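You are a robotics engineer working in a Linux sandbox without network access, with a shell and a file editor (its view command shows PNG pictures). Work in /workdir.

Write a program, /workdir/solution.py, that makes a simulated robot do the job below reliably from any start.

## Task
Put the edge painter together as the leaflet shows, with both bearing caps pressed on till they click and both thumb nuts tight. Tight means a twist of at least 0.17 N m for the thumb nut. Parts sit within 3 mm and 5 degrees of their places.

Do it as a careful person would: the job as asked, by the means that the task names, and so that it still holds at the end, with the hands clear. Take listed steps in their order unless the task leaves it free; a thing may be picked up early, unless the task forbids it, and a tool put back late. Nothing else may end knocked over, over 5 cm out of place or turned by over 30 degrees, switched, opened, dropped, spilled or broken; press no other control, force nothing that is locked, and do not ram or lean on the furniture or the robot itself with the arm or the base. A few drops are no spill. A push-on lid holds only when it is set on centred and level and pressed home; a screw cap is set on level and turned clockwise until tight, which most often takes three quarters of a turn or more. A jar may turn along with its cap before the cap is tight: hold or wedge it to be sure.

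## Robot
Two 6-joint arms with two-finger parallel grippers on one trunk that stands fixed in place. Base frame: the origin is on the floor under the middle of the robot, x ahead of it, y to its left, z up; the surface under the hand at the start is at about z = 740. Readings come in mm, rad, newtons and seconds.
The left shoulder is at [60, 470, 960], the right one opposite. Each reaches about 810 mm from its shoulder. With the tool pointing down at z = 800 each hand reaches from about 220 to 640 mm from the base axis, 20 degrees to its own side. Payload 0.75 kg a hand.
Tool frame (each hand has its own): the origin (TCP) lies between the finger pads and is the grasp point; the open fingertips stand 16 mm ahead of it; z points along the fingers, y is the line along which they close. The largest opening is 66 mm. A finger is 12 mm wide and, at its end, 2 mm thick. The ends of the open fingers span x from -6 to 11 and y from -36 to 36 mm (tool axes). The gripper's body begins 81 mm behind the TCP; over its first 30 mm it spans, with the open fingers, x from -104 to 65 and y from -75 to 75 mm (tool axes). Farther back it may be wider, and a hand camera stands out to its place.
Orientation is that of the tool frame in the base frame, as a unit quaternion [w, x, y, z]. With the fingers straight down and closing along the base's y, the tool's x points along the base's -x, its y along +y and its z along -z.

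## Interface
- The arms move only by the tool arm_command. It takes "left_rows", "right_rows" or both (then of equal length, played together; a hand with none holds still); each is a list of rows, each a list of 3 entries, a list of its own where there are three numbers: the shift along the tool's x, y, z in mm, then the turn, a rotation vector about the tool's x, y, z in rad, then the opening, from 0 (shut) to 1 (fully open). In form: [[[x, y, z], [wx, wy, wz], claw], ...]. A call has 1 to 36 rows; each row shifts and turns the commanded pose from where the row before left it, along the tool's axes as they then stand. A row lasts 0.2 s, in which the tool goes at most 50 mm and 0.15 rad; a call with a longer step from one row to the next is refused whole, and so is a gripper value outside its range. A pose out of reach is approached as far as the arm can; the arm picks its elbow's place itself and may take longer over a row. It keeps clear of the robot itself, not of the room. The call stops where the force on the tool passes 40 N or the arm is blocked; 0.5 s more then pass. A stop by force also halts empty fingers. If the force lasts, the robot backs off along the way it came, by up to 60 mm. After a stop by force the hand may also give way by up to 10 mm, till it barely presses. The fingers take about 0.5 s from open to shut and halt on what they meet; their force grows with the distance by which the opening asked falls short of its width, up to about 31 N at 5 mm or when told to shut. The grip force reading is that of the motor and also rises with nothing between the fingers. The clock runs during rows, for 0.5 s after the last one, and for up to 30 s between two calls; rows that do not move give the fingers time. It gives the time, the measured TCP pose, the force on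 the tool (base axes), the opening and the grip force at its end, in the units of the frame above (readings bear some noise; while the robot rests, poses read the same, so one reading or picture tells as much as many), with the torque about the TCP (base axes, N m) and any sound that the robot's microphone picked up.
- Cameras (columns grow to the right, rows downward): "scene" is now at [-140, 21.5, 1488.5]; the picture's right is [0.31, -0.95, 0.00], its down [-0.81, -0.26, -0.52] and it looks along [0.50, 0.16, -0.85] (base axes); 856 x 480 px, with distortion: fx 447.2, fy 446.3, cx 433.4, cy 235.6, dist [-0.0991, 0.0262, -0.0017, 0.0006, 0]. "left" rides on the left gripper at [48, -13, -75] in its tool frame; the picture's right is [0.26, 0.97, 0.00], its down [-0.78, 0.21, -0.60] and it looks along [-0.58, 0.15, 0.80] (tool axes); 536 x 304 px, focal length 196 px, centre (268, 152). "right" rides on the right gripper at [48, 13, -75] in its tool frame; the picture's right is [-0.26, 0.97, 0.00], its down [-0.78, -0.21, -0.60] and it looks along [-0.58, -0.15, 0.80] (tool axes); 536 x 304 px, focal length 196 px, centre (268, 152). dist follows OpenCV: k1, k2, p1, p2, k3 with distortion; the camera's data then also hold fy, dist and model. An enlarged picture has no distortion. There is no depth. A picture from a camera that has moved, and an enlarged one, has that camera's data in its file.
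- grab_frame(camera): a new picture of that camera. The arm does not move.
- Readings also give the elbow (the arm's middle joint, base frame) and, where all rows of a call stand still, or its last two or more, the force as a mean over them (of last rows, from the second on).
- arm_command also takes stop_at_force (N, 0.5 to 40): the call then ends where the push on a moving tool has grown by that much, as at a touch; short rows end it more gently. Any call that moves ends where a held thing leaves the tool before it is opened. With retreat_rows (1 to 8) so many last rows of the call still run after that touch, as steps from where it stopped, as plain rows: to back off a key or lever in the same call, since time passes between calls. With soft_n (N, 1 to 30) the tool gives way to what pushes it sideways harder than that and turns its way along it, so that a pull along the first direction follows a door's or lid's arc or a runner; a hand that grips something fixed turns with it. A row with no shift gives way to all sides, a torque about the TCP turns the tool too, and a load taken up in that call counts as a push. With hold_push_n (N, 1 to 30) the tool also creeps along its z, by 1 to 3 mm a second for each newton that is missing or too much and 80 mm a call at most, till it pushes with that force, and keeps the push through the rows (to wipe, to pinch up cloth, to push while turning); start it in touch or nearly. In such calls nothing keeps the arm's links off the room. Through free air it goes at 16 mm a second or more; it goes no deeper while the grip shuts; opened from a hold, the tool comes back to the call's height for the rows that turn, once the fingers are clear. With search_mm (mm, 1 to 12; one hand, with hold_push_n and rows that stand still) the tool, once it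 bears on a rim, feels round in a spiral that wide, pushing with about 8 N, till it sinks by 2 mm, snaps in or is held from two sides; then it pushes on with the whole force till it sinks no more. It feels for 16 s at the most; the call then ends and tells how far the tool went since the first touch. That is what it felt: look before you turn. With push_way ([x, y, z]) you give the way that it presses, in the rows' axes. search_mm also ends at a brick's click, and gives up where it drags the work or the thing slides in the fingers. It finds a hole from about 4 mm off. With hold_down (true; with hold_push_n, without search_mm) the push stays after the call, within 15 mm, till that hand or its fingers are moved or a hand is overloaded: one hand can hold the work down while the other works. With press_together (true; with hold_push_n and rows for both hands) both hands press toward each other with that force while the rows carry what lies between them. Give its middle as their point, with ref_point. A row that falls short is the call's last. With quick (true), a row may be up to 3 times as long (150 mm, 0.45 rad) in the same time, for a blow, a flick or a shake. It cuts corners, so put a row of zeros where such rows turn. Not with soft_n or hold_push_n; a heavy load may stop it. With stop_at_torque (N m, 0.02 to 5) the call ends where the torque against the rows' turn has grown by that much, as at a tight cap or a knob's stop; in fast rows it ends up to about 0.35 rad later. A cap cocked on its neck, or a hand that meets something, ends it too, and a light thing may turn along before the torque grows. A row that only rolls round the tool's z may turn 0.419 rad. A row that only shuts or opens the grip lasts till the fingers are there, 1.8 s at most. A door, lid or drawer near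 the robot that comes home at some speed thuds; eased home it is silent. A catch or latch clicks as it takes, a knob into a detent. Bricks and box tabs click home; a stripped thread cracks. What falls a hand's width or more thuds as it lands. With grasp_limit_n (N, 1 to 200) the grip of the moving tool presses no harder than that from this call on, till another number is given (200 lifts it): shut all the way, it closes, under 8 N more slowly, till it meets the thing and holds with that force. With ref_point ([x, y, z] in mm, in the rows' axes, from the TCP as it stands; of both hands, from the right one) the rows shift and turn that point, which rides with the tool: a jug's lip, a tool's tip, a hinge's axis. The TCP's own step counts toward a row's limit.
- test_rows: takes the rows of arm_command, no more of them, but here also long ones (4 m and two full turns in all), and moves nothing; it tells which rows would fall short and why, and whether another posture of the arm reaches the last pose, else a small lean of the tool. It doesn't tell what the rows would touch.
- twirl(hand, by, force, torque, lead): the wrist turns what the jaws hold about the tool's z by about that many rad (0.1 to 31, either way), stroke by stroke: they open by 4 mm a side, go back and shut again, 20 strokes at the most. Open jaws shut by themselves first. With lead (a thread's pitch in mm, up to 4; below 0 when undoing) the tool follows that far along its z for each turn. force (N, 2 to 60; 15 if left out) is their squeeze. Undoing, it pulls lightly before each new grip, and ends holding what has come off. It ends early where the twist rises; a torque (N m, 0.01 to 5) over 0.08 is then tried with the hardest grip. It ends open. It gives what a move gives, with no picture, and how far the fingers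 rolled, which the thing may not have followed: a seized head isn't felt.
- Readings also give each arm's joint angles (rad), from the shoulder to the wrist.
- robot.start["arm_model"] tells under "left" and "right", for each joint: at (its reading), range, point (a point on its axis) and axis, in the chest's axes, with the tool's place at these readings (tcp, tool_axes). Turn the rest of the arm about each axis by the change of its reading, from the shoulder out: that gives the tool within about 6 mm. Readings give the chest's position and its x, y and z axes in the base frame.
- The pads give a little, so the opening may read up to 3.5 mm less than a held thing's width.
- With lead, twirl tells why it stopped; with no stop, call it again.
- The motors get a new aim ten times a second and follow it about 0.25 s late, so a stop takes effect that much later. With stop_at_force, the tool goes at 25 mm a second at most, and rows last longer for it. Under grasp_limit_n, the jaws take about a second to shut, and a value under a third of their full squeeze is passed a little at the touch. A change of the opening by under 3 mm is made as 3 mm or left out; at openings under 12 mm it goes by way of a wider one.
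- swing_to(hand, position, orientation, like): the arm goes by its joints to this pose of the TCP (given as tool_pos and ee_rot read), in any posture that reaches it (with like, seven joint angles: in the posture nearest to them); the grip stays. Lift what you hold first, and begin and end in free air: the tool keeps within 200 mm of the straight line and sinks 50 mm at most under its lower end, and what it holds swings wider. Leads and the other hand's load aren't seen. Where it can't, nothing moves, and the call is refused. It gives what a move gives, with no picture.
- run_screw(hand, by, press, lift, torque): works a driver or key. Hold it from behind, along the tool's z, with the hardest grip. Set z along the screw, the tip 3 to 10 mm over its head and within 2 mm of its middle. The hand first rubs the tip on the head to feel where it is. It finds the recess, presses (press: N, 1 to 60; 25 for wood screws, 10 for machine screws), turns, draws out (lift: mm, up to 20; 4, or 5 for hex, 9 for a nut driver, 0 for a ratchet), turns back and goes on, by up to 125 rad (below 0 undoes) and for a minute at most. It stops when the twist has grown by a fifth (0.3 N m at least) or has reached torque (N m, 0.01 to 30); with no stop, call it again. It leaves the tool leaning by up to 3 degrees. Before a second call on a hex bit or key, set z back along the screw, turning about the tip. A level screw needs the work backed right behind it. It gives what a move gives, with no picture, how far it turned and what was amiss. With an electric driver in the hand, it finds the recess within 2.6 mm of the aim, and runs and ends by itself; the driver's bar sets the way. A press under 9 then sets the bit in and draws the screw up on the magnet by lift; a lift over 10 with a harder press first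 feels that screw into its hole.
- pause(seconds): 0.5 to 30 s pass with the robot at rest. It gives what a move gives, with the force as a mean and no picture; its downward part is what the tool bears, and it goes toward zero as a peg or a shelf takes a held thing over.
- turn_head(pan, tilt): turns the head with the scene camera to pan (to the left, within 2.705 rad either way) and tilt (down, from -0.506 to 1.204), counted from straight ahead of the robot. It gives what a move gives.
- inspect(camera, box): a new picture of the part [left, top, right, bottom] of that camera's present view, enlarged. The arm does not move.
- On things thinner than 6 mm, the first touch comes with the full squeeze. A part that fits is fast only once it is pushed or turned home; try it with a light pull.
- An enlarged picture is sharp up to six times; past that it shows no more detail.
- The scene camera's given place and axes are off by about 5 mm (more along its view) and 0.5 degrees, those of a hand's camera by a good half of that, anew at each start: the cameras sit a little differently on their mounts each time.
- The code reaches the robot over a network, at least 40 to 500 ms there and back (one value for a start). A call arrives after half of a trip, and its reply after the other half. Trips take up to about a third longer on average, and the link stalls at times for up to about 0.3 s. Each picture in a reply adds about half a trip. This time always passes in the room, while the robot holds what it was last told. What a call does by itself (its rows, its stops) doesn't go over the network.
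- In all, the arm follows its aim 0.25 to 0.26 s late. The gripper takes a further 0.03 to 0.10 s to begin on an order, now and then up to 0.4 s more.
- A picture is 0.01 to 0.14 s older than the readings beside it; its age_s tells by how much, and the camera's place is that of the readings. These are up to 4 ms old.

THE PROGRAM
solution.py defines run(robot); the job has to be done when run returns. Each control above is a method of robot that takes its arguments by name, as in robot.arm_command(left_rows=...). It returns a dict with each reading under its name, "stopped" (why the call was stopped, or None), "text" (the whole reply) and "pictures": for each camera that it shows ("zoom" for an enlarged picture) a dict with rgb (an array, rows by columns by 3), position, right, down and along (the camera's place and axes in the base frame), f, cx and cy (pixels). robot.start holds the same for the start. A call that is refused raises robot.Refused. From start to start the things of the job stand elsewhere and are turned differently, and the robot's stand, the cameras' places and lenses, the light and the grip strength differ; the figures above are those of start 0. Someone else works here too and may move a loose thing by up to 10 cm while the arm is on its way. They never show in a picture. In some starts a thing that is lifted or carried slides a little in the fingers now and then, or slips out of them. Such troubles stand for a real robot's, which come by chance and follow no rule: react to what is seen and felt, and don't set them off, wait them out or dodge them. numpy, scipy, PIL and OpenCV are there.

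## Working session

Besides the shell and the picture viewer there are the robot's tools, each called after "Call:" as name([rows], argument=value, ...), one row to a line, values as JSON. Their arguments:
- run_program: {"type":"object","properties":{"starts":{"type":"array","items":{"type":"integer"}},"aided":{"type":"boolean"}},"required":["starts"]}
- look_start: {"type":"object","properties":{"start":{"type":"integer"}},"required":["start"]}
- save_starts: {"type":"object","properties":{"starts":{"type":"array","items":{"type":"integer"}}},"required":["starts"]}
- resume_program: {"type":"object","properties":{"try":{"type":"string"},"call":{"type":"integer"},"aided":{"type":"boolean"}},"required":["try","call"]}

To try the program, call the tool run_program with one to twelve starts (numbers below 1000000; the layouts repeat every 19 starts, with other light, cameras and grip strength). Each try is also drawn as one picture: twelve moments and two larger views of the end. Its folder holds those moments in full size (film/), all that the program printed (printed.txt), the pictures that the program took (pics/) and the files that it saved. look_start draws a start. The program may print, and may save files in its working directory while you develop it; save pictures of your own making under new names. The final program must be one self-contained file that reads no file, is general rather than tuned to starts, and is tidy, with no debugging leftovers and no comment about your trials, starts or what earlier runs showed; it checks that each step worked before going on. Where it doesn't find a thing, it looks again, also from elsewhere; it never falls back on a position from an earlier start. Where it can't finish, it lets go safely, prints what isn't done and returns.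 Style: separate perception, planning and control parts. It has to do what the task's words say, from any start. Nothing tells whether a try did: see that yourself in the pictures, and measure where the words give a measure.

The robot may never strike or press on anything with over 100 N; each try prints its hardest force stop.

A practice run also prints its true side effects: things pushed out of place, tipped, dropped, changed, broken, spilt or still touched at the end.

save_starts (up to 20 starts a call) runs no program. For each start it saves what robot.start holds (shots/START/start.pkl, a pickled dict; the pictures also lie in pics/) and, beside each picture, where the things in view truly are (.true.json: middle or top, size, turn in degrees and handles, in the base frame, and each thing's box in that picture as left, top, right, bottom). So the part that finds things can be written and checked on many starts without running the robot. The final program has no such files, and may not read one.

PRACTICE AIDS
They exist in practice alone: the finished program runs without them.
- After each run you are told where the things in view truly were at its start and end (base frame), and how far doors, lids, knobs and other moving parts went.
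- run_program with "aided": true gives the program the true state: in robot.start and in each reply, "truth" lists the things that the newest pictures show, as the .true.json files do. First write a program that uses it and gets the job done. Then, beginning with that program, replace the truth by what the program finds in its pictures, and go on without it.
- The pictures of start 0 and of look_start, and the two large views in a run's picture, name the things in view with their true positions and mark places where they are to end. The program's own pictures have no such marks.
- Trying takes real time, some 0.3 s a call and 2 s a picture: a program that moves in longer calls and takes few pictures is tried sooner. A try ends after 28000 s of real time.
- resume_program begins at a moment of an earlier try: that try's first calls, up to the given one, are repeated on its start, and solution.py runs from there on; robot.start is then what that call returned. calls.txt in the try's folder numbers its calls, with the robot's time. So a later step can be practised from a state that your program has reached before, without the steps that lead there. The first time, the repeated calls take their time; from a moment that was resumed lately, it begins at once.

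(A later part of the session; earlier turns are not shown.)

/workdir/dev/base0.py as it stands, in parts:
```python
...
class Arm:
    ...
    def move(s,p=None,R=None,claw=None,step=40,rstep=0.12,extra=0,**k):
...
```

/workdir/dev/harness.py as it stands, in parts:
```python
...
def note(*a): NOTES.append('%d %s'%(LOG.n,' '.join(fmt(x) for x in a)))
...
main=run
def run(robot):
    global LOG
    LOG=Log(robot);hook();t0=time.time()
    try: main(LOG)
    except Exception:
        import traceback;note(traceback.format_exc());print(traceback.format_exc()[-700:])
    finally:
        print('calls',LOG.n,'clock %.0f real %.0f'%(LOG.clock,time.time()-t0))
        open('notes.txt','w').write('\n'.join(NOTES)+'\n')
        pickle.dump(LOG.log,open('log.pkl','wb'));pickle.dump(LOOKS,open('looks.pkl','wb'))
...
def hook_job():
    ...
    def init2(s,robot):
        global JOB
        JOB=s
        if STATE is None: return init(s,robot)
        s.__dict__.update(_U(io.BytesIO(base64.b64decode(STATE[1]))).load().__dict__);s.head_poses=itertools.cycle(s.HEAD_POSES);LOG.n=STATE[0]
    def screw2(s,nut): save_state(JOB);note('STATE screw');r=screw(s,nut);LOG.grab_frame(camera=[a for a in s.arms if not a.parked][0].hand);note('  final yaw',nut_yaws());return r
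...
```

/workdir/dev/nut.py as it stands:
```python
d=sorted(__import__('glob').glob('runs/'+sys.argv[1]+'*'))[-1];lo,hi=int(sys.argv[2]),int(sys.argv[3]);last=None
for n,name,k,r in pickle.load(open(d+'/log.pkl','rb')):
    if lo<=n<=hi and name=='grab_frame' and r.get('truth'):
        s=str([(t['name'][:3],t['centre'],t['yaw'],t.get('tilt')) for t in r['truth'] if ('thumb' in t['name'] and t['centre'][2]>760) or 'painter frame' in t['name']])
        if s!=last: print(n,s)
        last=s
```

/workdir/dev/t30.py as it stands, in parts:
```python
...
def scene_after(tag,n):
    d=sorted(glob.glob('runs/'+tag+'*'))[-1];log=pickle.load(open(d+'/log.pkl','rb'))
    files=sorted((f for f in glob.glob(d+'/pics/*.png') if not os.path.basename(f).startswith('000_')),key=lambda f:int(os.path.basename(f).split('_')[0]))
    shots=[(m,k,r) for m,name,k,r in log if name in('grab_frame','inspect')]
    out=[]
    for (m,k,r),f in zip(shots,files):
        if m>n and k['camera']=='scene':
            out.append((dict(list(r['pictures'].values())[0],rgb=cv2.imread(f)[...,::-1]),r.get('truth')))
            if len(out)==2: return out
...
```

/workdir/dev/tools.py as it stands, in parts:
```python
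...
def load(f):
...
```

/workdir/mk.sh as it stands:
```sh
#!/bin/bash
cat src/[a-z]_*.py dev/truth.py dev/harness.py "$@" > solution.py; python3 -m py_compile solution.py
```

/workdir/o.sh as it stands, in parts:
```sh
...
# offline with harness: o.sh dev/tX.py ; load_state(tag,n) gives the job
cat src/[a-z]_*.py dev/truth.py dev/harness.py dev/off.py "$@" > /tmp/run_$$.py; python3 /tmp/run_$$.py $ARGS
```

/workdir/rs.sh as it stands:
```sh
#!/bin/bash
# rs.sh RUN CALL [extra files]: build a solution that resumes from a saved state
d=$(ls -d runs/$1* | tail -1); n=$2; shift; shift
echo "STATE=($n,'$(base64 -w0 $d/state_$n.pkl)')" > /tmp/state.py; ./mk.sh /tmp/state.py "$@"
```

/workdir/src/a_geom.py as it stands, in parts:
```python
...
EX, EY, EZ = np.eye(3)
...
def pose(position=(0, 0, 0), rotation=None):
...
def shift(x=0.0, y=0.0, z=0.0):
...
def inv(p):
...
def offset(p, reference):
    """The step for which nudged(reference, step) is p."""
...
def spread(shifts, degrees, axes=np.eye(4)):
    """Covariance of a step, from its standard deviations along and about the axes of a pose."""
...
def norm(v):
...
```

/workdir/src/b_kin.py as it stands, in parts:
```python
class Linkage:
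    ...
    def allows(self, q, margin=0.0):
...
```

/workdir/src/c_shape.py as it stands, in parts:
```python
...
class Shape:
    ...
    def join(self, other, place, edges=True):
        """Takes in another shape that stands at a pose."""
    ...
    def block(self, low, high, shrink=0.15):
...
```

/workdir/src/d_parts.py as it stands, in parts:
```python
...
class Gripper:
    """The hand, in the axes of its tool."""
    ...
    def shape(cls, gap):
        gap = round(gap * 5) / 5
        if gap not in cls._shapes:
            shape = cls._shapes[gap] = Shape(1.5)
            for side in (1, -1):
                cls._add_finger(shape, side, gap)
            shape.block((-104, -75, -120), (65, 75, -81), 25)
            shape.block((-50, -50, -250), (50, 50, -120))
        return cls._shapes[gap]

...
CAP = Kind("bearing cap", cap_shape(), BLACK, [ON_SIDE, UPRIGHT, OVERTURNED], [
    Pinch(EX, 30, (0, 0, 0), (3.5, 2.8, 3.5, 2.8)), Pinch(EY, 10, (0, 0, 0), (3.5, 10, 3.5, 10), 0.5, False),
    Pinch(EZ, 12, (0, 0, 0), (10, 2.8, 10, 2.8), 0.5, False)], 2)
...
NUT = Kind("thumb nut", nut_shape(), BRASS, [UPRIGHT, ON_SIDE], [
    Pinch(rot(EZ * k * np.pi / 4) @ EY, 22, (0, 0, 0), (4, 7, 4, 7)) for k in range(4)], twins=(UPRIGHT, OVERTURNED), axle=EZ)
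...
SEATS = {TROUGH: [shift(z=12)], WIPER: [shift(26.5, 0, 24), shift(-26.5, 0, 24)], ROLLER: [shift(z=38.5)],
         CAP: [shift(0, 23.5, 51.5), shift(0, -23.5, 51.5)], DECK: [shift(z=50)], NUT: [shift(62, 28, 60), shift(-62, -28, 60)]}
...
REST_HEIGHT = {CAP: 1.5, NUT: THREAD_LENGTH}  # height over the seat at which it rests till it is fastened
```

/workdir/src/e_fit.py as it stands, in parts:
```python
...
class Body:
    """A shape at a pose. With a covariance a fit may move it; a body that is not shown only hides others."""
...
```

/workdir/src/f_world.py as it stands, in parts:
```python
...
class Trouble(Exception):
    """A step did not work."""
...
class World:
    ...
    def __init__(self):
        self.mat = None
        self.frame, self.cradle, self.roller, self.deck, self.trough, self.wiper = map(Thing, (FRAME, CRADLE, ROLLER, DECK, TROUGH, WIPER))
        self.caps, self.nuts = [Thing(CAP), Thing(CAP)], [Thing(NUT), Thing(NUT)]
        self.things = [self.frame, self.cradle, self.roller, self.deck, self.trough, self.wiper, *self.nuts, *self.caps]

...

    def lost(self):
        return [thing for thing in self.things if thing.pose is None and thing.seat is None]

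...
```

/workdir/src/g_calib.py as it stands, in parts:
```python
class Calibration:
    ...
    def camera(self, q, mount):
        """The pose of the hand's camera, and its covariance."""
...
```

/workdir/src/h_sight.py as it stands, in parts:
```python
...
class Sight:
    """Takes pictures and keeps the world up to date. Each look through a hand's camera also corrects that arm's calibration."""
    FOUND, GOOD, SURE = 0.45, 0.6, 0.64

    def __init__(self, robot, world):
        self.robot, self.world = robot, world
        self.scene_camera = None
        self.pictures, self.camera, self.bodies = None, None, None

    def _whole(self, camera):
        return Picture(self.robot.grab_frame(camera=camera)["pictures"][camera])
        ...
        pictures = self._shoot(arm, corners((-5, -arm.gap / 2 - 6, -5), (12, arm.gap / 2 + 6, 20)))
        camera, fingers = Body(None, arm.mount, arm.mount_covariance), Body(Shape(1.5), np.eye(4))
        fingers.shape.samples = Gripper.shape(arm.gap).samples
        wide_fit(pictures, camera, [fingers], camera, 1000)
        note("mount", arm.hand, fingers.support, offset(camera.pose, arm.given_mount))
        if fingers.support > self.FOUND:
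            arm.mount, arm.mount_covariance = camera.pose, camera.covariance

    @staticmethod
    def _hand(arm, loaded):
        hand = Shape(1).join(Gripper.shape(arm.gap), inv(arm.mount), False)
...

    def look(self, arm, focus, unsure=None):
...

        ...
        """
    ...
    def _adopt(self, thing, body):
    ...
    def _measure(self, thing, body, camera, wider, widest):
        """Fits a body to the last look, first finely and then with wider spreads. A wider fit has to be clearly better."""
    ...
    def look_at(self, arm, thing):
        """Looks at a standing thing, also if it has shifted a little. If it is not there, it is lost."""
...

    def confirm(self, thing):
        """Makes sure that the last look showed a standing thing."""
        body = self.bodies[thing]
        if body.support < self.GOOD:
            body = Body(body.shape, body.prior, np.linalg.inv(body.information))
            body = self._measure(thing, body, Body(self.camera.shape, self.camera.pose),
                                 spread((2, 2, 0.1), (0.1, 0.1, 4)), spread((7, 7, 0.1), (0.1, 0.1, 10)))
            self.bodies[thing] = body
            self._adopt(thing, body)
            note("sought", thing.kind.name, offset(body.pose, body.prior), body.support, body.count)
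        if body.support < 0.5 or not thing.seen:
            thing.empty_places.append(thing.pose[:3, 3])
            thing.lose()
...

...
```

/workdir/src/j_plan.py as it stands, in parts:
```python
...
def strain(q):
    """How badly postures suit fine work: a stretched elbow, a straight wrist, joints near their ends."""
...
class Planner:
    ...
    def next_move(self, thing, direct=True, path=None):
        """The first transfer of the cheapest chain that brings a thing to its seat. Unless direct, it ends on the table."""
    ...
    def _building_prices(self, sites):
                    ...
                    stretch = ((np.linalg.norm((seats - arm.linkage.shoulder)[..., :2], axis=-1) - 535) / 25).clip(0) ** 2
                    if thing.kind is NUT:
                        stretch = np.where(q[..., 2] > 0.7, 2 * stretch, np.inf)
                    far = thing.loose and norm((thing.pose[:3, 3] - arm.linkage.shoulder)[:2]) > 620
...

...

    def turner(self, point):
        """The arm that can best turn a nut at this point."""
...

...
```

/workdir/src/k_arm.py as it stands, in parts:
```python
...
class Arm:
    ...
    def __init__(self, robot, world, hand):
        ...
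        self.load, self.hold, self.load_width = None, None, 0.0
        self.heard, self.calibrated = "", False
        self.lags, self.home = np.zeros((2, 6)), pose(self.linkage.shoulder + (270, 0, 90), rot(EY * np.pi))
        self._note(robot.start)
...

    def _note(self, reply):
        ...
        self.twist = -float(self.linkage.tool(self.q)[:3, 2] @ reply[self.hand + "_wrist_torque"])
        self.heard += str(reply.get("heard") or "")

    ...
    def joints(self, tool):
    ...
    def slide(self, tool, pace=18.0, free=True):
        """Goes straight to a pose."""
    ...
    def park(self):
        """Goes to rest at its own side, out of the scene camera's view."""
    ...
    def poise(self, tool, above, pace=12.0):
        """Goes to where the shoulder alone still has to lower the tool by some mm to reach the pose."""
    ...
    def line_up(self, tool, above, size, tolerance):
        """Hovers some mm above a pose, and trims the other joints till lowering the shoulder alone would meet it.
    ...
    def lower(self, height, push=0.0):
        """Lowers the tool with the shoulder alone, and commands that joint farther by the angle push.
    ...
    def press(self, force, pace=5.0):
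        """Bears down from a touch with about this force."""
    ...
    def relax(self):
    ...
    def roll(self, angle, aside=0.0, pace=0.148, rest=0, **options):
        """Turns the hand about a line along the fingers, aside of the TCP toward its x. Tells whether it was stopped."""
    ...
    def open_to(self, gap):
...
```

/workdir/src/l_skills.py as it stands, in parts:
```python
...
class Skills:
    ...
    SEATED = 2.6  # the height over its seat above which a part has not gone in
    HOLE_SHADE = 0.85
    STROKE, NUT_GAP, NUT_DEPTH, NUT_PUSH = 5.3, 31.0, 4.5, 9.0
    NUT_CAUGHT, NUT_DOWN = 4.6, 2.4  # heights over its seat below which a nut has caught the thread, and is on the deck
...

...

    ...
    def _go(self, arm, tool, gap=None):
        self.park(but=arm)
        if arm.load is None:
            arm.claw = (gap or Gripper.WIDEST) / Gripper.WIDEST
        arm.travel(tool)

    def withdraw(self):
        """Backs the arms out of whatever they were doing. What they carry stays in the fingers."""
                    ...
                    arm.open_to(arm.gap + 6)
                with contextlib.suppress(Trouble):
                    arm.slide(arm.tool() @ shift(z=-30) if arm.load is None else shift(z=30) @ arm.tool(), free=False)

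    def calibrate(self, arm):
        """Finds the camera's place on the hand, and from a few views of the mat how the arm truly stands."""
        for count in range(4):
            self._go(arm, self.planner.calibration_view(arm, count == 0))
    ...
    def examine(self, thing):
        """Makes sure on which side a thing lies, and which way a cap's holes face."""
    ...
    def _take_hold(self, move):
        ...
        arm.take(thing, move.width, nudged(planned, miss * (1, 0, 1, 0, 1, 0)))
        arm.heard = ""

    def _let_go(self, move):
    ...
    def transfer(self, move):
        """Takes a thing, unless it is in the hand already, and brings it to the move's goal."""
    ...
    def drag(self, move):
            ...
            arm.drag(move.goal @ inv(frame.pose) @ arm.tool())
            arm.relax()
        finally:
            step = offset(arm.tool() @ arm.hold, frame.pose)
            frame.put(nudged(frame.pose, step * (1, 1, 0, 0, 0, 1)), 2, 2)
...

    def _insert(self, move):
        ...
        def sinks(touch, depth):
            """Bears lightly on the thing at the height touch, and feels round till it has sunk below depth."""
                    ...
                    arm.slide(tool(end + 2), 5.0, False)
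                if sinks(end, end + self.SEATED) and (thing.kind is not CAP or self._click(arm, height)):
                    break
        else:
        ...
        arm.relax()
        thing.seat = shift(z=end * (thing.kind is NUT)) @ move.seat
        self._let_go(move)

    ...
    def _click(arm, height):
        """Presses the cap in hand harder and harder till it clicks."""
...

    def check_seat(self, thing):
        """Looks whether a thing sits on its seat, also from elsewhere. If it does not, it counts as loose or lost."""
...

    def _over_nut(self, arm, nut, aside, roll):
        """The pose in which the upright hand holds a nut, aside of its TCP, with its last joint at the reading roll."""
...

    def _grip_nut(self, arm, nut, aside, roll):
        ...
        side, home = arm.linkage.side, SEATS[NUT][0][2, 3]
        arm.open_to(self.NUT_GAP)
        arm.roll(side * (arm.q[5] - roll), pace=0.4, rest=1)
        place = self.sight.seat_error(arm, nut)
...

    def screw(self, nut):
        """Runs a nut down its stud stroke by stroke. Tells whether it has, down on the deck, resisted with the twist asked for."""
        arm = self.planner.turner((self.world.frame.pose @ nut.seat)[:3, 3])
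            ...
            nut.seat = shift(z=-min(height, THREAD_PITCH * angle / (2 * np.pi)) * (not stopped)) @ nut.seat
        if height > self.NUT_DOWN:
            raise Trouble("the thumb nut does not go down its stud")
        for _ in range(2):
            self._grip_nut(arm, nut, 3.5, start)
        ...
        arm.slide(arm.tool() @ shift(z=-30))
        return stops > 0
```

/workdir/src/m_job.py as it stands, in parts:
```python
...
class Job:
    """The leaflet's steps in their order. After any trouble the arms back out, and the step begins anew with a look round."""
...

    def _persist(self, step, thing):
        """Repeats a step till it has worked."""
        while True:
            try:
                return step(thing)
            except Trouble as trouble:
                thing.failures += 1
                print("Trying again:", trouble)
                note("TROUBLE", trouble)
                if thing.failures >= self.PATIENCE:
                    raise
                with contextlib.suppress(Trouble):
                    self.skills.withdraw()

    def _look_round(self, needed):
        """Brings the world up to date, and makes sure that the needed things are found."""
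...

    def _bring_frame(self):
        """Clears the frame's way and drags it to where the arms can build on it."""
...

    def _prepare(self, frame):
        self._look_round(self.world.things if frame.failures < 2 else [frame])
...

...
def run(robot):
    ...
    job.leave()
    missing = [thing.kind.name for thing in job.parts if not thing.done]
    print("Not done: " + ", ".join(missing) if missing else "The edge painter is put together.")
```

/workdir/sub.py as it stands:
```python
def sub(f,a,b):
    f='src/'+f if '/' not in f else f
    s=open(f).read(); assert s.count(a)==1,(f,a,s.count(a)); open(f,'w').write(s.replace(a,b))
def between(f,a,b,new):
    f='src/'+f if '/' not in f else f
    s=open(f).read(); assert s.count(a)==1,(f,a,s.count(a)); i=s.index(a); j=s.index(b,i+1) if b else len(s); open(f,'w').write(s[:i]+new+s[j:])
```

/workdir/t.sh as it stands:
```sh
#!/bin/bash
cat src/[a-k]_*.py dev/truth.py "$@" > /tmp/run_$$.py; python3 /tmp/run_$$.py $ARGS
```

```bash
cd /workdir && sed -i "s/+'\*'))\[-1\]/+'*'),key=len)[0]/" dev/lg.py dev/nut.py dev/pics.py dev/off.py dev/t30.py mj.py && sed -i 's/d=$(ls -d runs\/$1\* | tail -1)/d=runs\/$1/' rs.sh && ARGS="030_start1 640 650" ./t.sh dev/lg.py | cut -c1-150; ARGS="030_start1 600 660" ./t.sh dev/nut.py; python3 mj.py 030_start1 640f 651f
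```

```text
641 arm_c 817.9  459.3 113.9 817.4 |e  -7.2  3.1-28.5 |lag    4  50   6   2  -4  -3 |F   2.6 -3.6 -1.2 |T   0.08  0.07  0.02 |g 31.6 
642 arm_c 818.7  457.6 112.7 817.5 |e  -3.4  3.7-19.6 |lag   -1  33   7  -1  -8   3 |F  -0.2  1.2 -1.4 |T  -0.05 -0.04  0.02 |g 31.6 
643 arm_c 819.5  458.8 114.2 817.5 |e  -4.3  0.7-14.4 |lag    4  24   5   0  -6  -5 |F   1.6 -1.5  0.0 |T   0.04 -0.02 -0.03 |g 31.6 
644 arm_c 820.3  459.1 114.7 817.5 |e  -4.3  3.8-17.1 |lag   -0  29   6   0   0  -3 |F  -1.7  1.4  0.0 |T  -0.01 -0.01  0.04 |g 31.6 
645 arm_c 821.5  459.4 114.5 817.4 |e  -4.0  3.6-17.2 |lag    1  29   6  -2  -2  -1 |F  -0.3  0.3  1.4 |T   0.16  0.11 -0.02 |g 20.7 
646 arm_c 823.4  459.5 114.5 817.2 |e   0.5 -1.1  0.4 |lag    1  -0  -1   0  -4  -1 |F   1.7 -1.0 10.5 |T   0.04  0.14  0.03 |g 20.7 
647 arm_c 831.2  458.8 113.4 815.9 |e   1.0 -0.8 -1.0 |lag   -0   6  -8  -0   2  -3 |F   2.6 -0.1 11.7 |T  -0.09  0.05  0.02 |g 20.7 
648 arm_c 832.4  456.8 115.1 812.6 |e  -1.0  0.9 -4.3 |lag    0   9  -1  -0   3  -6 |F   1.3 -1.1  3.0 |T   0.07  0.04  0.00 |g 30.6 
649 arm_c 836.0  440.9 104.5 809.5 |e -16.9 -9.7 -7.4 |lag   29  11   5  18  13 -49 |F -12.7  2.1 13.4 |T   0.05  0.03 -0.52 |g 29.2 
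613 [('edg', [400.0, 93.0, 772.0], 174.0, 0), ('thu', [335.0, 71.0, 800.0], -21.0, 0), ('thu', [464.0, 115.0, 806.0], -63.0, 0)]
639 [('edg', [399.0, 93.0, 772.0], 175.0, 0), ('thu', [334.0, 71.0, 800.0], -20.0, 0), ('thu', [463.0, 116.0, 805.0], 44.0, 0)]
650 [('edg', [427.0, 66.0, 772.0], -165.0, 0), ('thu', [375.0, 23.0, 800.0], 0.0, 0), ('thu', [480.0, 109.0, 804.0], 2.0, 0)]
657 [('edg', [428.0, 65.0, 772.0], -165.0, 0), ('thu', [375.0, 22.0, 800.0], 0.0, 0), ('thu', [481.0, 109.0, 804.0], -1.0, 0)]
```

View /workdir/v/a.png

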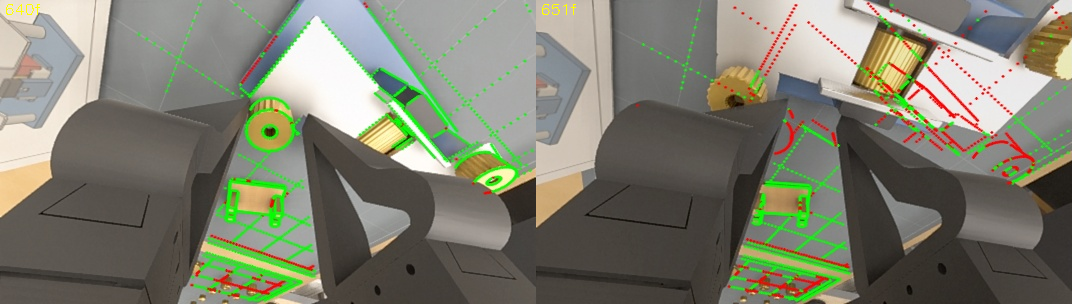

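```bash
cd /workdir && cat > dev/t31.py <<'EOF'
import glob,re
def q2R(q): return Rotation.from_quat([q[1],q[2],q[3],q[0]]).as_matrix()
for f in sorted(glob.glob('runs/030*/notes.txt')+glob.glob('runs/027*/notes.txt')):
    L=open(f).read().split('\n');m=None;log=None
    for i,l in enumerate(L):
        if ' MOVE ' in l: m=l;first=True
        elif m and ' hold ' in l and first:
            first=False;v=np.array([float(x) for x in re.search(r'\[(.*)\|',l).group(1).split()])
            w=re.search(r'MOVE (.*) (left|right) w(\d+) lean (\d+)>(\d+)',m)
            if norm(v)>2.2:
                log=log or {n:(name,k,r) for n,name,k,r in pickle.load(open(f[:-9]+'log.pkl','rb'))};n=int(l.split()[0]);h=w.group(2)
                a,b=log[n-3][2],log[n-2][2];R=q2R(b[h+'_ee_rot'])
                tr=lambda k:[(t['centre'],t['yaw'],t.get('tilt')) for t in log[k][2].get('truth',[]) if norm(np.array(t['centre'])-b[h+'_tool_pos'])<45 and w.group(1).split()[-1] in t['name']]
                prev=max(k for k in log if k<n-3 and log[k][0]=='grab_frame')
                print(f[5:16],n,w.group(1)[-3:],w.group(3),w.group(4),'world',(R@v).round(1),'z',R[:,2].round(1),'hand',(np.array(b[h+'_tool_pos'])-a[h+'_tool_pos']).round(1),'F',np.round(a[h+'_contact_force'][2]),tr(prev),tr(n-1))
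EOF
./t.sh dev/t31.py | sed 's/\.0\b//g'
```

```text
027_start10 258 cap 30 52 world [-2.4 -3.4 -0.7] z [-0.5 -0.5 -0.7] hand [-0.2  0.1 -0.4] F 0 [([430, 171, 745], 135, 90)] [([430, 170, 745], 135, 90)]
027_start10 347 cap 30 52 world [-2.3  0.7 -0.4] z [-0.8 -0.  -0.6] hand [-0.3 -0.2 -0.6] F 1 [([292, -146, 745], 90, 90)] [([291, -145, 745], 90, 90)]
027_start2/ 93 ugh 56 44 world [ 6.1 -2.5  0.3] z [ 0.6 -0.4 -0.7] hand [-0.4 -0.1 -0.8] F 2 [([615, 10, 751], 76, 0)] [([623, 7, 751], 61, 1)]
027_start2/ 251 cap 30 52 world [ 0.2 -2.8 -1.3] z [ 0.1 -0.8 -0.6] hand [-0.4 -0.5 -0.6] F 2 [([322, -190, 745], -179, 90)] [([321, -191, 745], -179, 90)]Traceback (most recent call last):
  File "/tmp/run_6806.py", line 1807, in <module>
    print(f[5:16],n,w.group(1)[-3:],w.group(3),w.group(4),'world',(R@v).round(1),'z',R[:,2].round(1),'hand',(np.array(b[h+'_tool_pos'])-a[h+'_tool_pos']).round(1),'F',np.round(a[h+'_contact_force'][2]),tr(prev),tr(n-1))
                                                                                                                                        ~^^^^^^^^^^^^^^^
KeyError: 'left_tool_pos'
```

```bash
cd /workdir && grep -E "^(27[0-9]|28[0-3]) " runs/030_start9/notes.txt | cut -c1-120; python3 mj.py 030_start9 272z 275z 283z 283f
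```

```text
272 look right [0.1 0.3 0.6 | 0.0 -0.0 -0.0] sup 0.78 n 796 ca70 ca82 1.7s
276 look right [0.1 0.1 0.1 | 0.0 -0.0 0.0] sup 0.73 n 636 ca69 ca78 1.2s
278 lined up 2 0.36 6.48
280 settled [0.7 1.1 0.0 | -0.1 0.1 0.6]
281   shut 29.30 24.00
283 look right [-0.1 0.1 -0.1 | 0.0 -0.0 -0.0] sup 0.72 n 345 ca71 1.2s
283    measured 0.75 0.84 0.00
283 hold bearing cap [-0.8 -0.8 2.7 | 0.2 -0.1 -0.0] 0.84 196[ WARN:0@0.007] global loadsave.cpp:275 findDecoder imread_('runs/030_start9/L275.jpg'): can't open/read file: check file path/integrity
Traceback (most recent call last):
  File "/workdir/mj.py", line 9, in <module>
    parts=[im[:,536:]] if z else [im[:,:536]] if f else [im] if a.endswith('p') else [im[:,:536],im[:,536:]]
           ~~^^^^^^^^
TypeError: 'NoneType' object is not subscriptable
```

View /workdir/v/a.png

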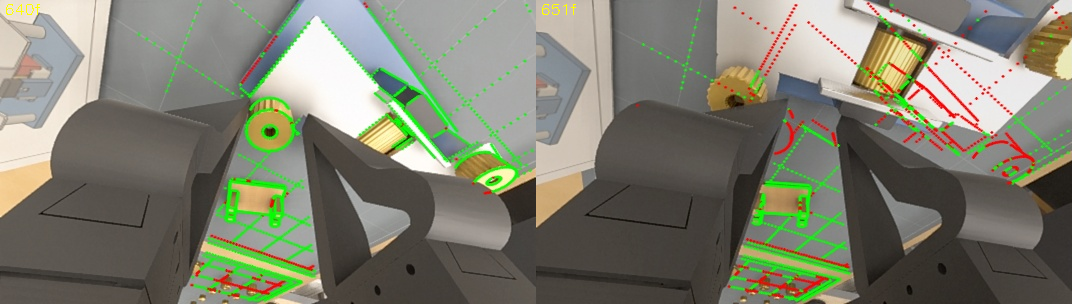

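```bash
cd /workdir && python3 mj.py 030_start9 276z 283z
```

```text
(no output)
```

View /workdir/v/a.png

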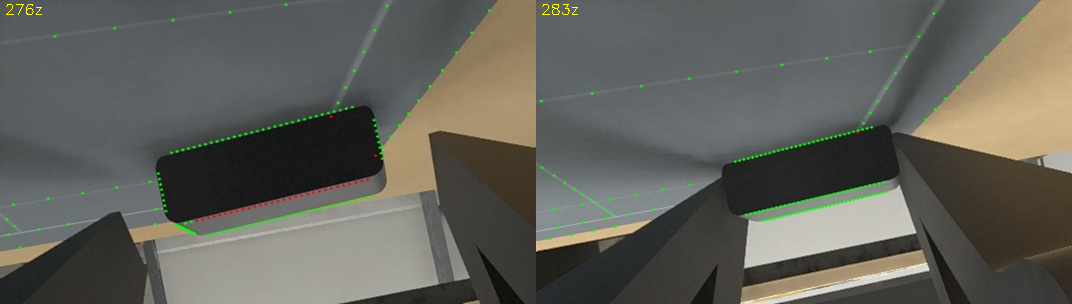

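```bash
cd /workdir && cat > /tmp/e.py <<'EOF'
from sub import *
# sounds belong to the world
sub('f_world.py','''        self.mat = None
''','''        self.mat, self.sounds = None, ""
''')
sub('f_world.py','''    def lost(self):''','''    def heard(self, sound):
        """Whether the microphone has picked up a sound since this was last asked."""
        there, self.sounds = sound in self.sounds, self.sounds.replace(sound, "")
        return there

    def lost(self):''')
sub('k_arm.py','''        self.heard, self.calibrated = "", False
''','''        self.calibrated = False
''')
sub('k_arm.py','''self.heard += str(reply''','''self.world.sounds += str(reply''')
sub('l_skills.py','''        arm.heard = ""
''','')
between('h_sight.py','    def confirm(self, thing):','        if body.support < 0.5 or not','''    def confirm(self, thing):
        """Makes sure that the last look showed a standing thing, and seeks it nearby if its edges were not clear."""
        body = self.bodies[thing]
        if body.support < self.CLEAR:
            other = self._measure(thing, Body(body.shape, body.prior, np.linalg.inv(body.information)), Body(self.camera.shape, self.camera.pose),
                                  spread((2, 2, 0.1), (0.1, 0.1, 4)), spread((7, 7, 0.1), (0.1, 0.1, 10)))
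            if other.support > body.support + 0.04:
                note("sought", thing.kind.name, offset(other.pose, body.pose), body.support, other.support, other.count)
                body = self.bodies[thing] = other
                self._adopt(thing, body)
''')
sub('h_sight.py','FOUND, GOOD, SURE = 0.45, 0.6, 0.64','FOUND, GOOD, SURE, CLEAR = 0.45, 0.6, 0.64, 0.75')
sub('l_skills.py','''                if sinks(end, end + self.SEATED) and (thing.kind is not CAP or self._click(arm, height)):
''','''                if sinks(end, end + self.SEATED):
''')
sub('l_skills.py','thing.seat = shift(z=end * (thing.kind is NUT)) @ move.seat','thing.seat = shift(z=end) @ move.seat')
between('l_skills.py','    @staticmethod\n    def _click','    def check_seat','')
sub('l_skills.py','''    def _over_nut(self''','''    def clip(self, cap):
        """Presses on a cap with the fingertips, harder and harder, till it clicks or has borne the whole force."""
        frame, home = self.world.frame, shift(z=SEATS[CAP][0][2, 3] - cap.seat[2, 3]) @ cap.seat
        arm, grip = self.planner.presser(home)

        def tool(height):
            return shift(z=height) @ frame.pose @ grip

        self._go(arm, tool(24), self.PRESS_GAP)
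        self.sight.look_at(arm, frame)
        arm.poise(tool(REST_HEIGHT[CAP]), 6.0)
        self.sight.look_at(arm, frame)
        arm.line_up(tool(REST_HEIGHT[CAP]), 6.0, 10, 0.9)
        arm.lower(tool(REST_HEIGHT[CAP])[2, 3], arm.LIGHT_PUSH)
        self.world.heard("snap")
        for force in (14, 22, 30):
            miss = offset(arm.tool(), tool(0))
            note("pressing", force, miss)
            if miss[2] < -3 or norm(miss[:2]) > 5:
                raise Trouble("the fingers have slid off the bearing cap")
            arm.press(force)
            clicked = self.world.heard("snap")
            if clicked:
                break
        miss = offset(arm.tool(), tool(0))
        note("pressed", clicked, miss)
        arm.relax()
        arm.slide(arm.tool() @ shift(z=-35))
        if not clicked and abs(miss[2]) > 2:
            raise Trouble("the bearing cap does not click")
        cap.seat = home

    def _over_nut(self''')
sub('l_skills.py','''    HOLE_SHADE = 0.85
''','''    HOLE_SHADE, PRESS_GAP = 0.85, 14.0
''')
sub('l_skills.py','''                if arm.load is None:
                    arm.open_to(arm.gap + 6)
                with contextlib.suppress(Trouble):
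''','''                with contextlib.suppress(Trouble):
                    arm.relax()
                    if arm.load is None:
                        arm.open_to(arm.gap + 6)
''')
sub('l_skills.py','''        arm.open_to(self.NUT_GAP)
        arm.roll(side''','''        arm.relax()
        arm.open_to(self.NUT_GAP)
        arm.roll(side''')
sub('l_skills.py','''stroke by stroke. Tells whether it has, down on the deck, resisted with the twist asked for."""''','''stroke by stroke, till it is on the deck and resists with the twist asked for."""''')
sub('l_skills.py','''        if height > self.NUT_DOWN:
            raise Trouble("the thumb nut does not go down its stud")
''','''        if not stops:
            raise Trouble("the thumb nut does not get tight")
''')
sub('l_skills.py','''        return stops > 0
''','')
sub('j_plan.py','''    def turner(self''','''    def presser(self, seat):
        """The arm that can best press on a cap at this seat, and the tool's pose on the frame with its fingertips on the cap."""
        outward, options = np.sign(seat[1, 3]) * EY, []
        for arm, way in itertools.product(self.arms, (-outward, outward)):
            axes = np.column_stack([way, np.cross(-EZ, way), -EZ])
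            grip = pose(seat[:3, 3] + 6 * EZ + 0.7 * outward - axes @ Gripper.TIP, axes)
            q = arm.calibration.joints(self.world.frame.pose @ grip)
            if arm.linkage.allows(q):
                options.append((strain(q) + (way @ outward > 0) * (0.3 + 9 * self.world.deck.done) + 0.2 * arm.parked, arm, grip))
        if not options:
            raise Trouble("no hand can press on the bearing cap")
        return min(options, key=lambda option: option[0])[1:]

    def turner(self''')
sub('j_plan.py','if thing.kind is NUT:\n                        stretch','if thing.kind in (NUT, CAP):\n                        stretch')
between('m_job.py','    def _prepare(self','def run(robot)','''    def _free_hands(self, direct=False):
        """Puts down what a hand still holds; if direct, on its seat."""
        for arm in self.skills.arms:
            if arm.load is not None:
                if self.world.frame.pose is None:
                    self._look_round([self.world.frame])
                self.skills.transfer(self.planner.next_move(arm.load, direct))

    def _prepare(self, frame):
        self._free_hands()
        self._look_round(self.world.things if frame.failures < 2 else [frame])
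        self._bring_frame()

    def _install(self, thing):
        if thing.held:
            self._free_hands(direct=thing.failures % 2 == 1)
        else:
            self._look_round([self.world.frame, thing])
        for _ in range(6):
            if thing.seat is None:
                if not thing.examined:
                    self.skills.examine(thing)
                self.skills.transfer(self.planner.next_move(thing))
        if thing.seat is None:
            raise Trouble("the %s does not get to its place" % thing.kind.name)
        self.skills.check_seat(thing)
        if thing.kind is CAP:
            self.skills.clip(thing)
            self.skills.check_seat(thing)
        if thing.kind is NUT:
            self.skills.screw(thing)
        thing.done = True

    def unfinished(self):
        """The parts that are not done, in the leaflet's order. After a pop the caps have to be pressed again."""
        if self.world.heard("pop"):
            for cap in self.world.caps:
                cap.done, cap.failures = False, cap.failures + 1
        return [thing for thing in self.parts if not thing.done]

    def assemble(self):
        self._persist(self._prepare, self.world.frame)
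        while self.unfinished():
            self._persist(self._install, self.unfinished()[0])

    def leave(self):
        """Puts down what a hand still holds, and takes the hands clear."""
        with contextlib.suppress(Trouble):
            self._free_hands()
        for arm in self.skills.arms:
            with contextlib.suppress(Trouble):
                arm.park()


''')
between('m_job.py','    def _persist(self','    def _look_round','''    def _persist(self, step, thing):
        """Repeats a step till it has worked."""
        while thing.failures < self.PATIENCE:
            try:
                return step(thing)
            except Trouble as trouble:
                thing.failures += 1
                print("Trouble:", trouble)
                note("TROUBLE", trouble)
                self.skills.withdraw()
        raise Trouble("too much went wrong with the " + thing.kind.name)

''')
sub('m_job.py','[thing.kind.name for thing in job.parts if not thing.done]','[thing.kind.name for thing in job.unfinished()]')
sub('l_skills.py','''                with contextlib.suppress(Trouble):
                    arm.relax()
                    if arm.load is None:
                        arm.open_to(arm.gap + 6)
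''','''                with contextlib.suppress(Trouble):
                    arm.relax()
                with contextlib.suppress(Trouble):
                    if arm.load is None:
                        arm.open_to(arm.gap + 6)
''')
sub('dev/harness.py',"s.head_poses=itertools.cycle(s.HEAD_POSES);","s.head_poses=itertools.cycle(s.HEAD_POSES);s.world.sounds='';")
EOF
python3 /tmp/e.py; grep -B4 -A3 "not to be seen" runs/030_start14/notes.txt | cut -c1-130; grep -B4 -A5 "frame is not where" runs/030_start15/notes.txt | grep -v guess| cut -c1-130; grep STATE runs/030_start9/notes.txt | tr '\n' ';'
```

```text
279   shut 29.20 25.00
281 look left [-0.2 -0.2 -0.1 | 0.0 0.0 -0.0] sup 0.66 n 192 fr67 1.3s
281    measured 0.00 0.00 0.00
281 hold bearing cap [-0.0 -0.0 -0.0 | -0.0 0.0 0.0] 0.00 0
281 TROUBLE it is not to be seen how the bearing cap is held
283 STATE bearing cap
288 MOVE bearing cap left w30 lean 52>37 skew 0 [329. 148.] -> [310. 149.] 
291 look left [0.3 -0.3 -0.4 | 0.0 0.2 0.1] sup 0.81 n 697 fr71 cr78 1.2s
479 stroke False 2.64 0.04 20.50
483 look right [0.7 0.3 0.1 | -0.0 0.2 -0.3] sup 0.51 n 1530 fr40 cr75 1.1s
483    measured 0.34 0.36 0.64
483 sought frame [-0.6 1.0 -0.0 | -0.0 -0.0 0.0] 0.34 1191
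483 TROUBLE the frame is not where it was
486 STATE thumb nut
491 found frame [369.32  17.14 739.96] [0. 0. 1.]
495 look left [-0.2 0.0 0.1 | -0.1 -0.1 -0.0] sup 0.77 n 1845 fr72 nu83 1.0s
102 STATE trough;112 STATE trough;139 STATE insert;159 STATE wiper;205 STATE insert;220 STATE roller;240 STATE insert;258 STATE bearing cap;285 STATE insert;315 STATE bearing cap;320 STATE insert;339 STATE bearing cap;343 STATE bearing cap;355 STATE bearing cap;359 STATE bearing cap;361 STATE bearing cap;363 STATE bearing cap;
```

```bash
cd /workdir && grep -E "^(26[5-9]|27[0-9]|28[0-1]) " runs/030_start14/notes.txt | grep -E "look|MOVE|settled" | cut -c1-120; python3 mj.py 030_start14 281
```

```text
267 MOVE bearing cap left w30 lean 52>37 skew 0 [331. 148.] -> [310. 149.] 
271 look left [-0.2 -0.6 -0.2 | 0.0 0.1 0.1] sup 0.72 n 1585 fr71 cr73 nu80 ca75 1.6s
275 look left [-0.1 -0.1 -0.1 | 0.1 0.1 -0.0] sup 0.68 n 958 fr52 nu75 ca72 1.5s
278 settled [1.5 -0.8 0.8 | -0.1 -0.2 0.1]
281 look left [-0.2 -0.2 -0.1 | 0.0 0.0 -0.0] sup 0.66 n 192 fr67 1.3s
```

View /workdir/v/a.png

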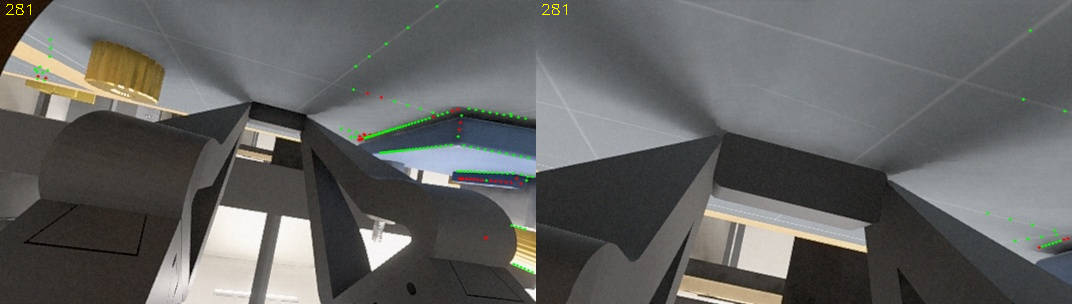

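```bash
cd /workdir && cat > /tmp/e.py <<'EOF'
from sub import *
sub('d_parts.py','''            shape.block((-50, -50, -250), (50, 50, -120))
''','''            shape.block((30, -30, -81), (62, 30, -65), 25)
            shape.block((-50, -50, -250), (50, 50, -120))
''')
EOF
python3 /tmp/e.py; cat > dev/x31.py <<'EOF'
def main(robot):
    job=Job(robot)
    for c in job.world.caps: job._persist(job._install,c)
    print('\n'.join(x[:110] for x in NOTES if any(k in x for k in('MOVE','press','sought','TROUBLE','lowered','seated'))))
EOF
./rs.sh 030_start9 258 dev/x31.py
```

```text
(no output)
```

Call:
resume_program(try="030_start9", call=258, aided=true)

```text
start 9: the program ran to its end; ended at 519 s after 142 calls; force stops 0; side effects: none; picture: runs/031_start9/film.png
truly, at the start (base frame, mm): edge painter frame middle [530.0, 20.0, 772.0], turned -90.0 degrees; paint trough middle [611.0, 77.0, 751.0], turned -88.0 degrees; paint roller middle [560.0, 167.0, 764.0], turned -61.0 degrees; paint wiper middle [630.0, -89.0, 751.0], turned 17.0 degrees; guide deck middle [490.0, -169.0, 748.0], turned 96.0 degrees; bearing cap middle [343.0, -108.0, 745.0], turned 18.0 degrees; bearing cap middle [335.0, -200.0, 745.0], turned 106.0 degrees; thumb nut middle [354.0, -1.0, 747.0], turned 53.0 degrees; thumb nut middle [427.0, 73.0, 747.0], turned -30.0 degrees; knurled handle nut middle [365.0, 360.0, 748.0], turned -90.0 degrees; knurled handle nut middle [420.0, 360.0, 748.0], turned -90.0 degrees; case lid middle [490.0, -400.0, 767.0], turned 0.0 degrees; roller cradle middle [560.0, 167.0, 754.0], turned -61.0 degrees; oval turn lock middle [495.0, 345.0, 749.0], turned -90.0 degrees; rivet cap middle [365.0, 421.0, 745.0],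 turned -90.0 degrees; rivet cap middle [420.0, 421.0, 745.0], turned -90.0 degrees
truly, at the end (base frame, mm): edge painter frame middle [404.0, 94.0, 772.0], turned -65.0 degrees; paint trough middle [403.0, 95.0, 763.0], turned -65.0 degrees; paint roller middle [403.0, 94.0, 779.0], turned 115.0 degrees; paint wiper middle [392.0, 118.0, 775.0], turned -65.0 degrees; guide deck middle [490.0, -169.0, 748.0], turned 96.0 degrees; bearing cap middle [382.0, 84.0, 792.0], turned -65.0 degrees; bearing cap middle [425.0, 104.0, 792.0], turned 115.0 degrees; thumb nut middle [354.0, -1.0, 747.0], turned 53.0 degrees; thumb nut middle [520.0, 229.0, 747.0], turned -27.0 degrees; roller cradle middle [559.0, 169.0, 754.0], turned -61.0 degrees; knurled handle nut middle [365.0, 360.0, 748.0], turned -90.0 degrees; knurled handle nut middle [420.0, 360.0, 748.0], turned -90.0 degrees; oval turn lock middle [495.0, 345.0, 749.0], turned -90.0 degrees; short divider middle [340.0, -640.0, 762.0], turned -90.0 degrees; short divider middle [372.0, -640.0, 762.0], turned -90.0 degrees; case lid middle [490.0, -400.0, 767.0], turned 0.0 degrees
269 MOVE bearing cap right w30 lean 52>38 skew 0 [ 328. -196.] -> [416. 110.] seat
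296 lowered bearing cap [0.0 0.4 -2.9 | 0.3 0.6 0.3]
298 lowered bearing cap [0.7 0.3 0.9 | 0.2 0.3 0.3]
303 seated bearing cap [0.3 -1.4 -0.1 | 0.0 -0.2 0.0] 0.84 276
314 pressing 14 [0.5 -0.3 2.2 | -0.1 -0.1 -0.1]
315 pressed True [0.1 -0.5 0.8 | -0.1 -0.0 -0.0]
319 seated bearing cap [0.1 -0.7 0.3 | -0.3 -0.2 0.1] 0.83 276
330 MOVE bearing cap right w30 lean 52>37 skew 0 [ 335. -103.] -> [ 312. -106.] 
356 MOVE bearing cap left w30 lean 15>14 skew 0 [ 310. -106.] -> [373.  90.] seat
380 lowered bearing cap [-0.1 -0.0 -3.5 | -0.1 0.4 -0.3]
382 lowered bearing cap [0.0 -0.2 0.0 | -0.0 0.4 -0.3]
387 seated bearing cap [0.2 0.0 0.4 | 2.2 -1.8 -0.1] 0.82 160
395 pressing 14 [1.7 -1.1 2.4 | -0.1 -0.2 0.2]
396 pressed True [1.5 -1.0 1.2 | 0.1 -0.2 0.1]
400 seated bearing cap [0.3 -0.4 0.6 | -0.2 0.3 -0.2] 0.82 276
calls 400 clock 519 real 108
```

```bash
cd /workdir && ./mk.sh && cat > tr.sh <<'EOF'
#!/bin/bash
# tr.sh RUN: troubles, odd sounds, retries
for d in runs/$1*; do echo "== $d $(grep -c MOVE $d/notes.txt) moves, $(grep -c rubbed $d/notes.txt) rubs"; grep -E "TROUBLE|EXTRA|Error|REFUSED|survey misses" $d/notes.txt | grep -vE "torque grew|'snap'" | cut -c1-150; done
EOF
chmod +x tr.sh
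```

```text
(no output)
```

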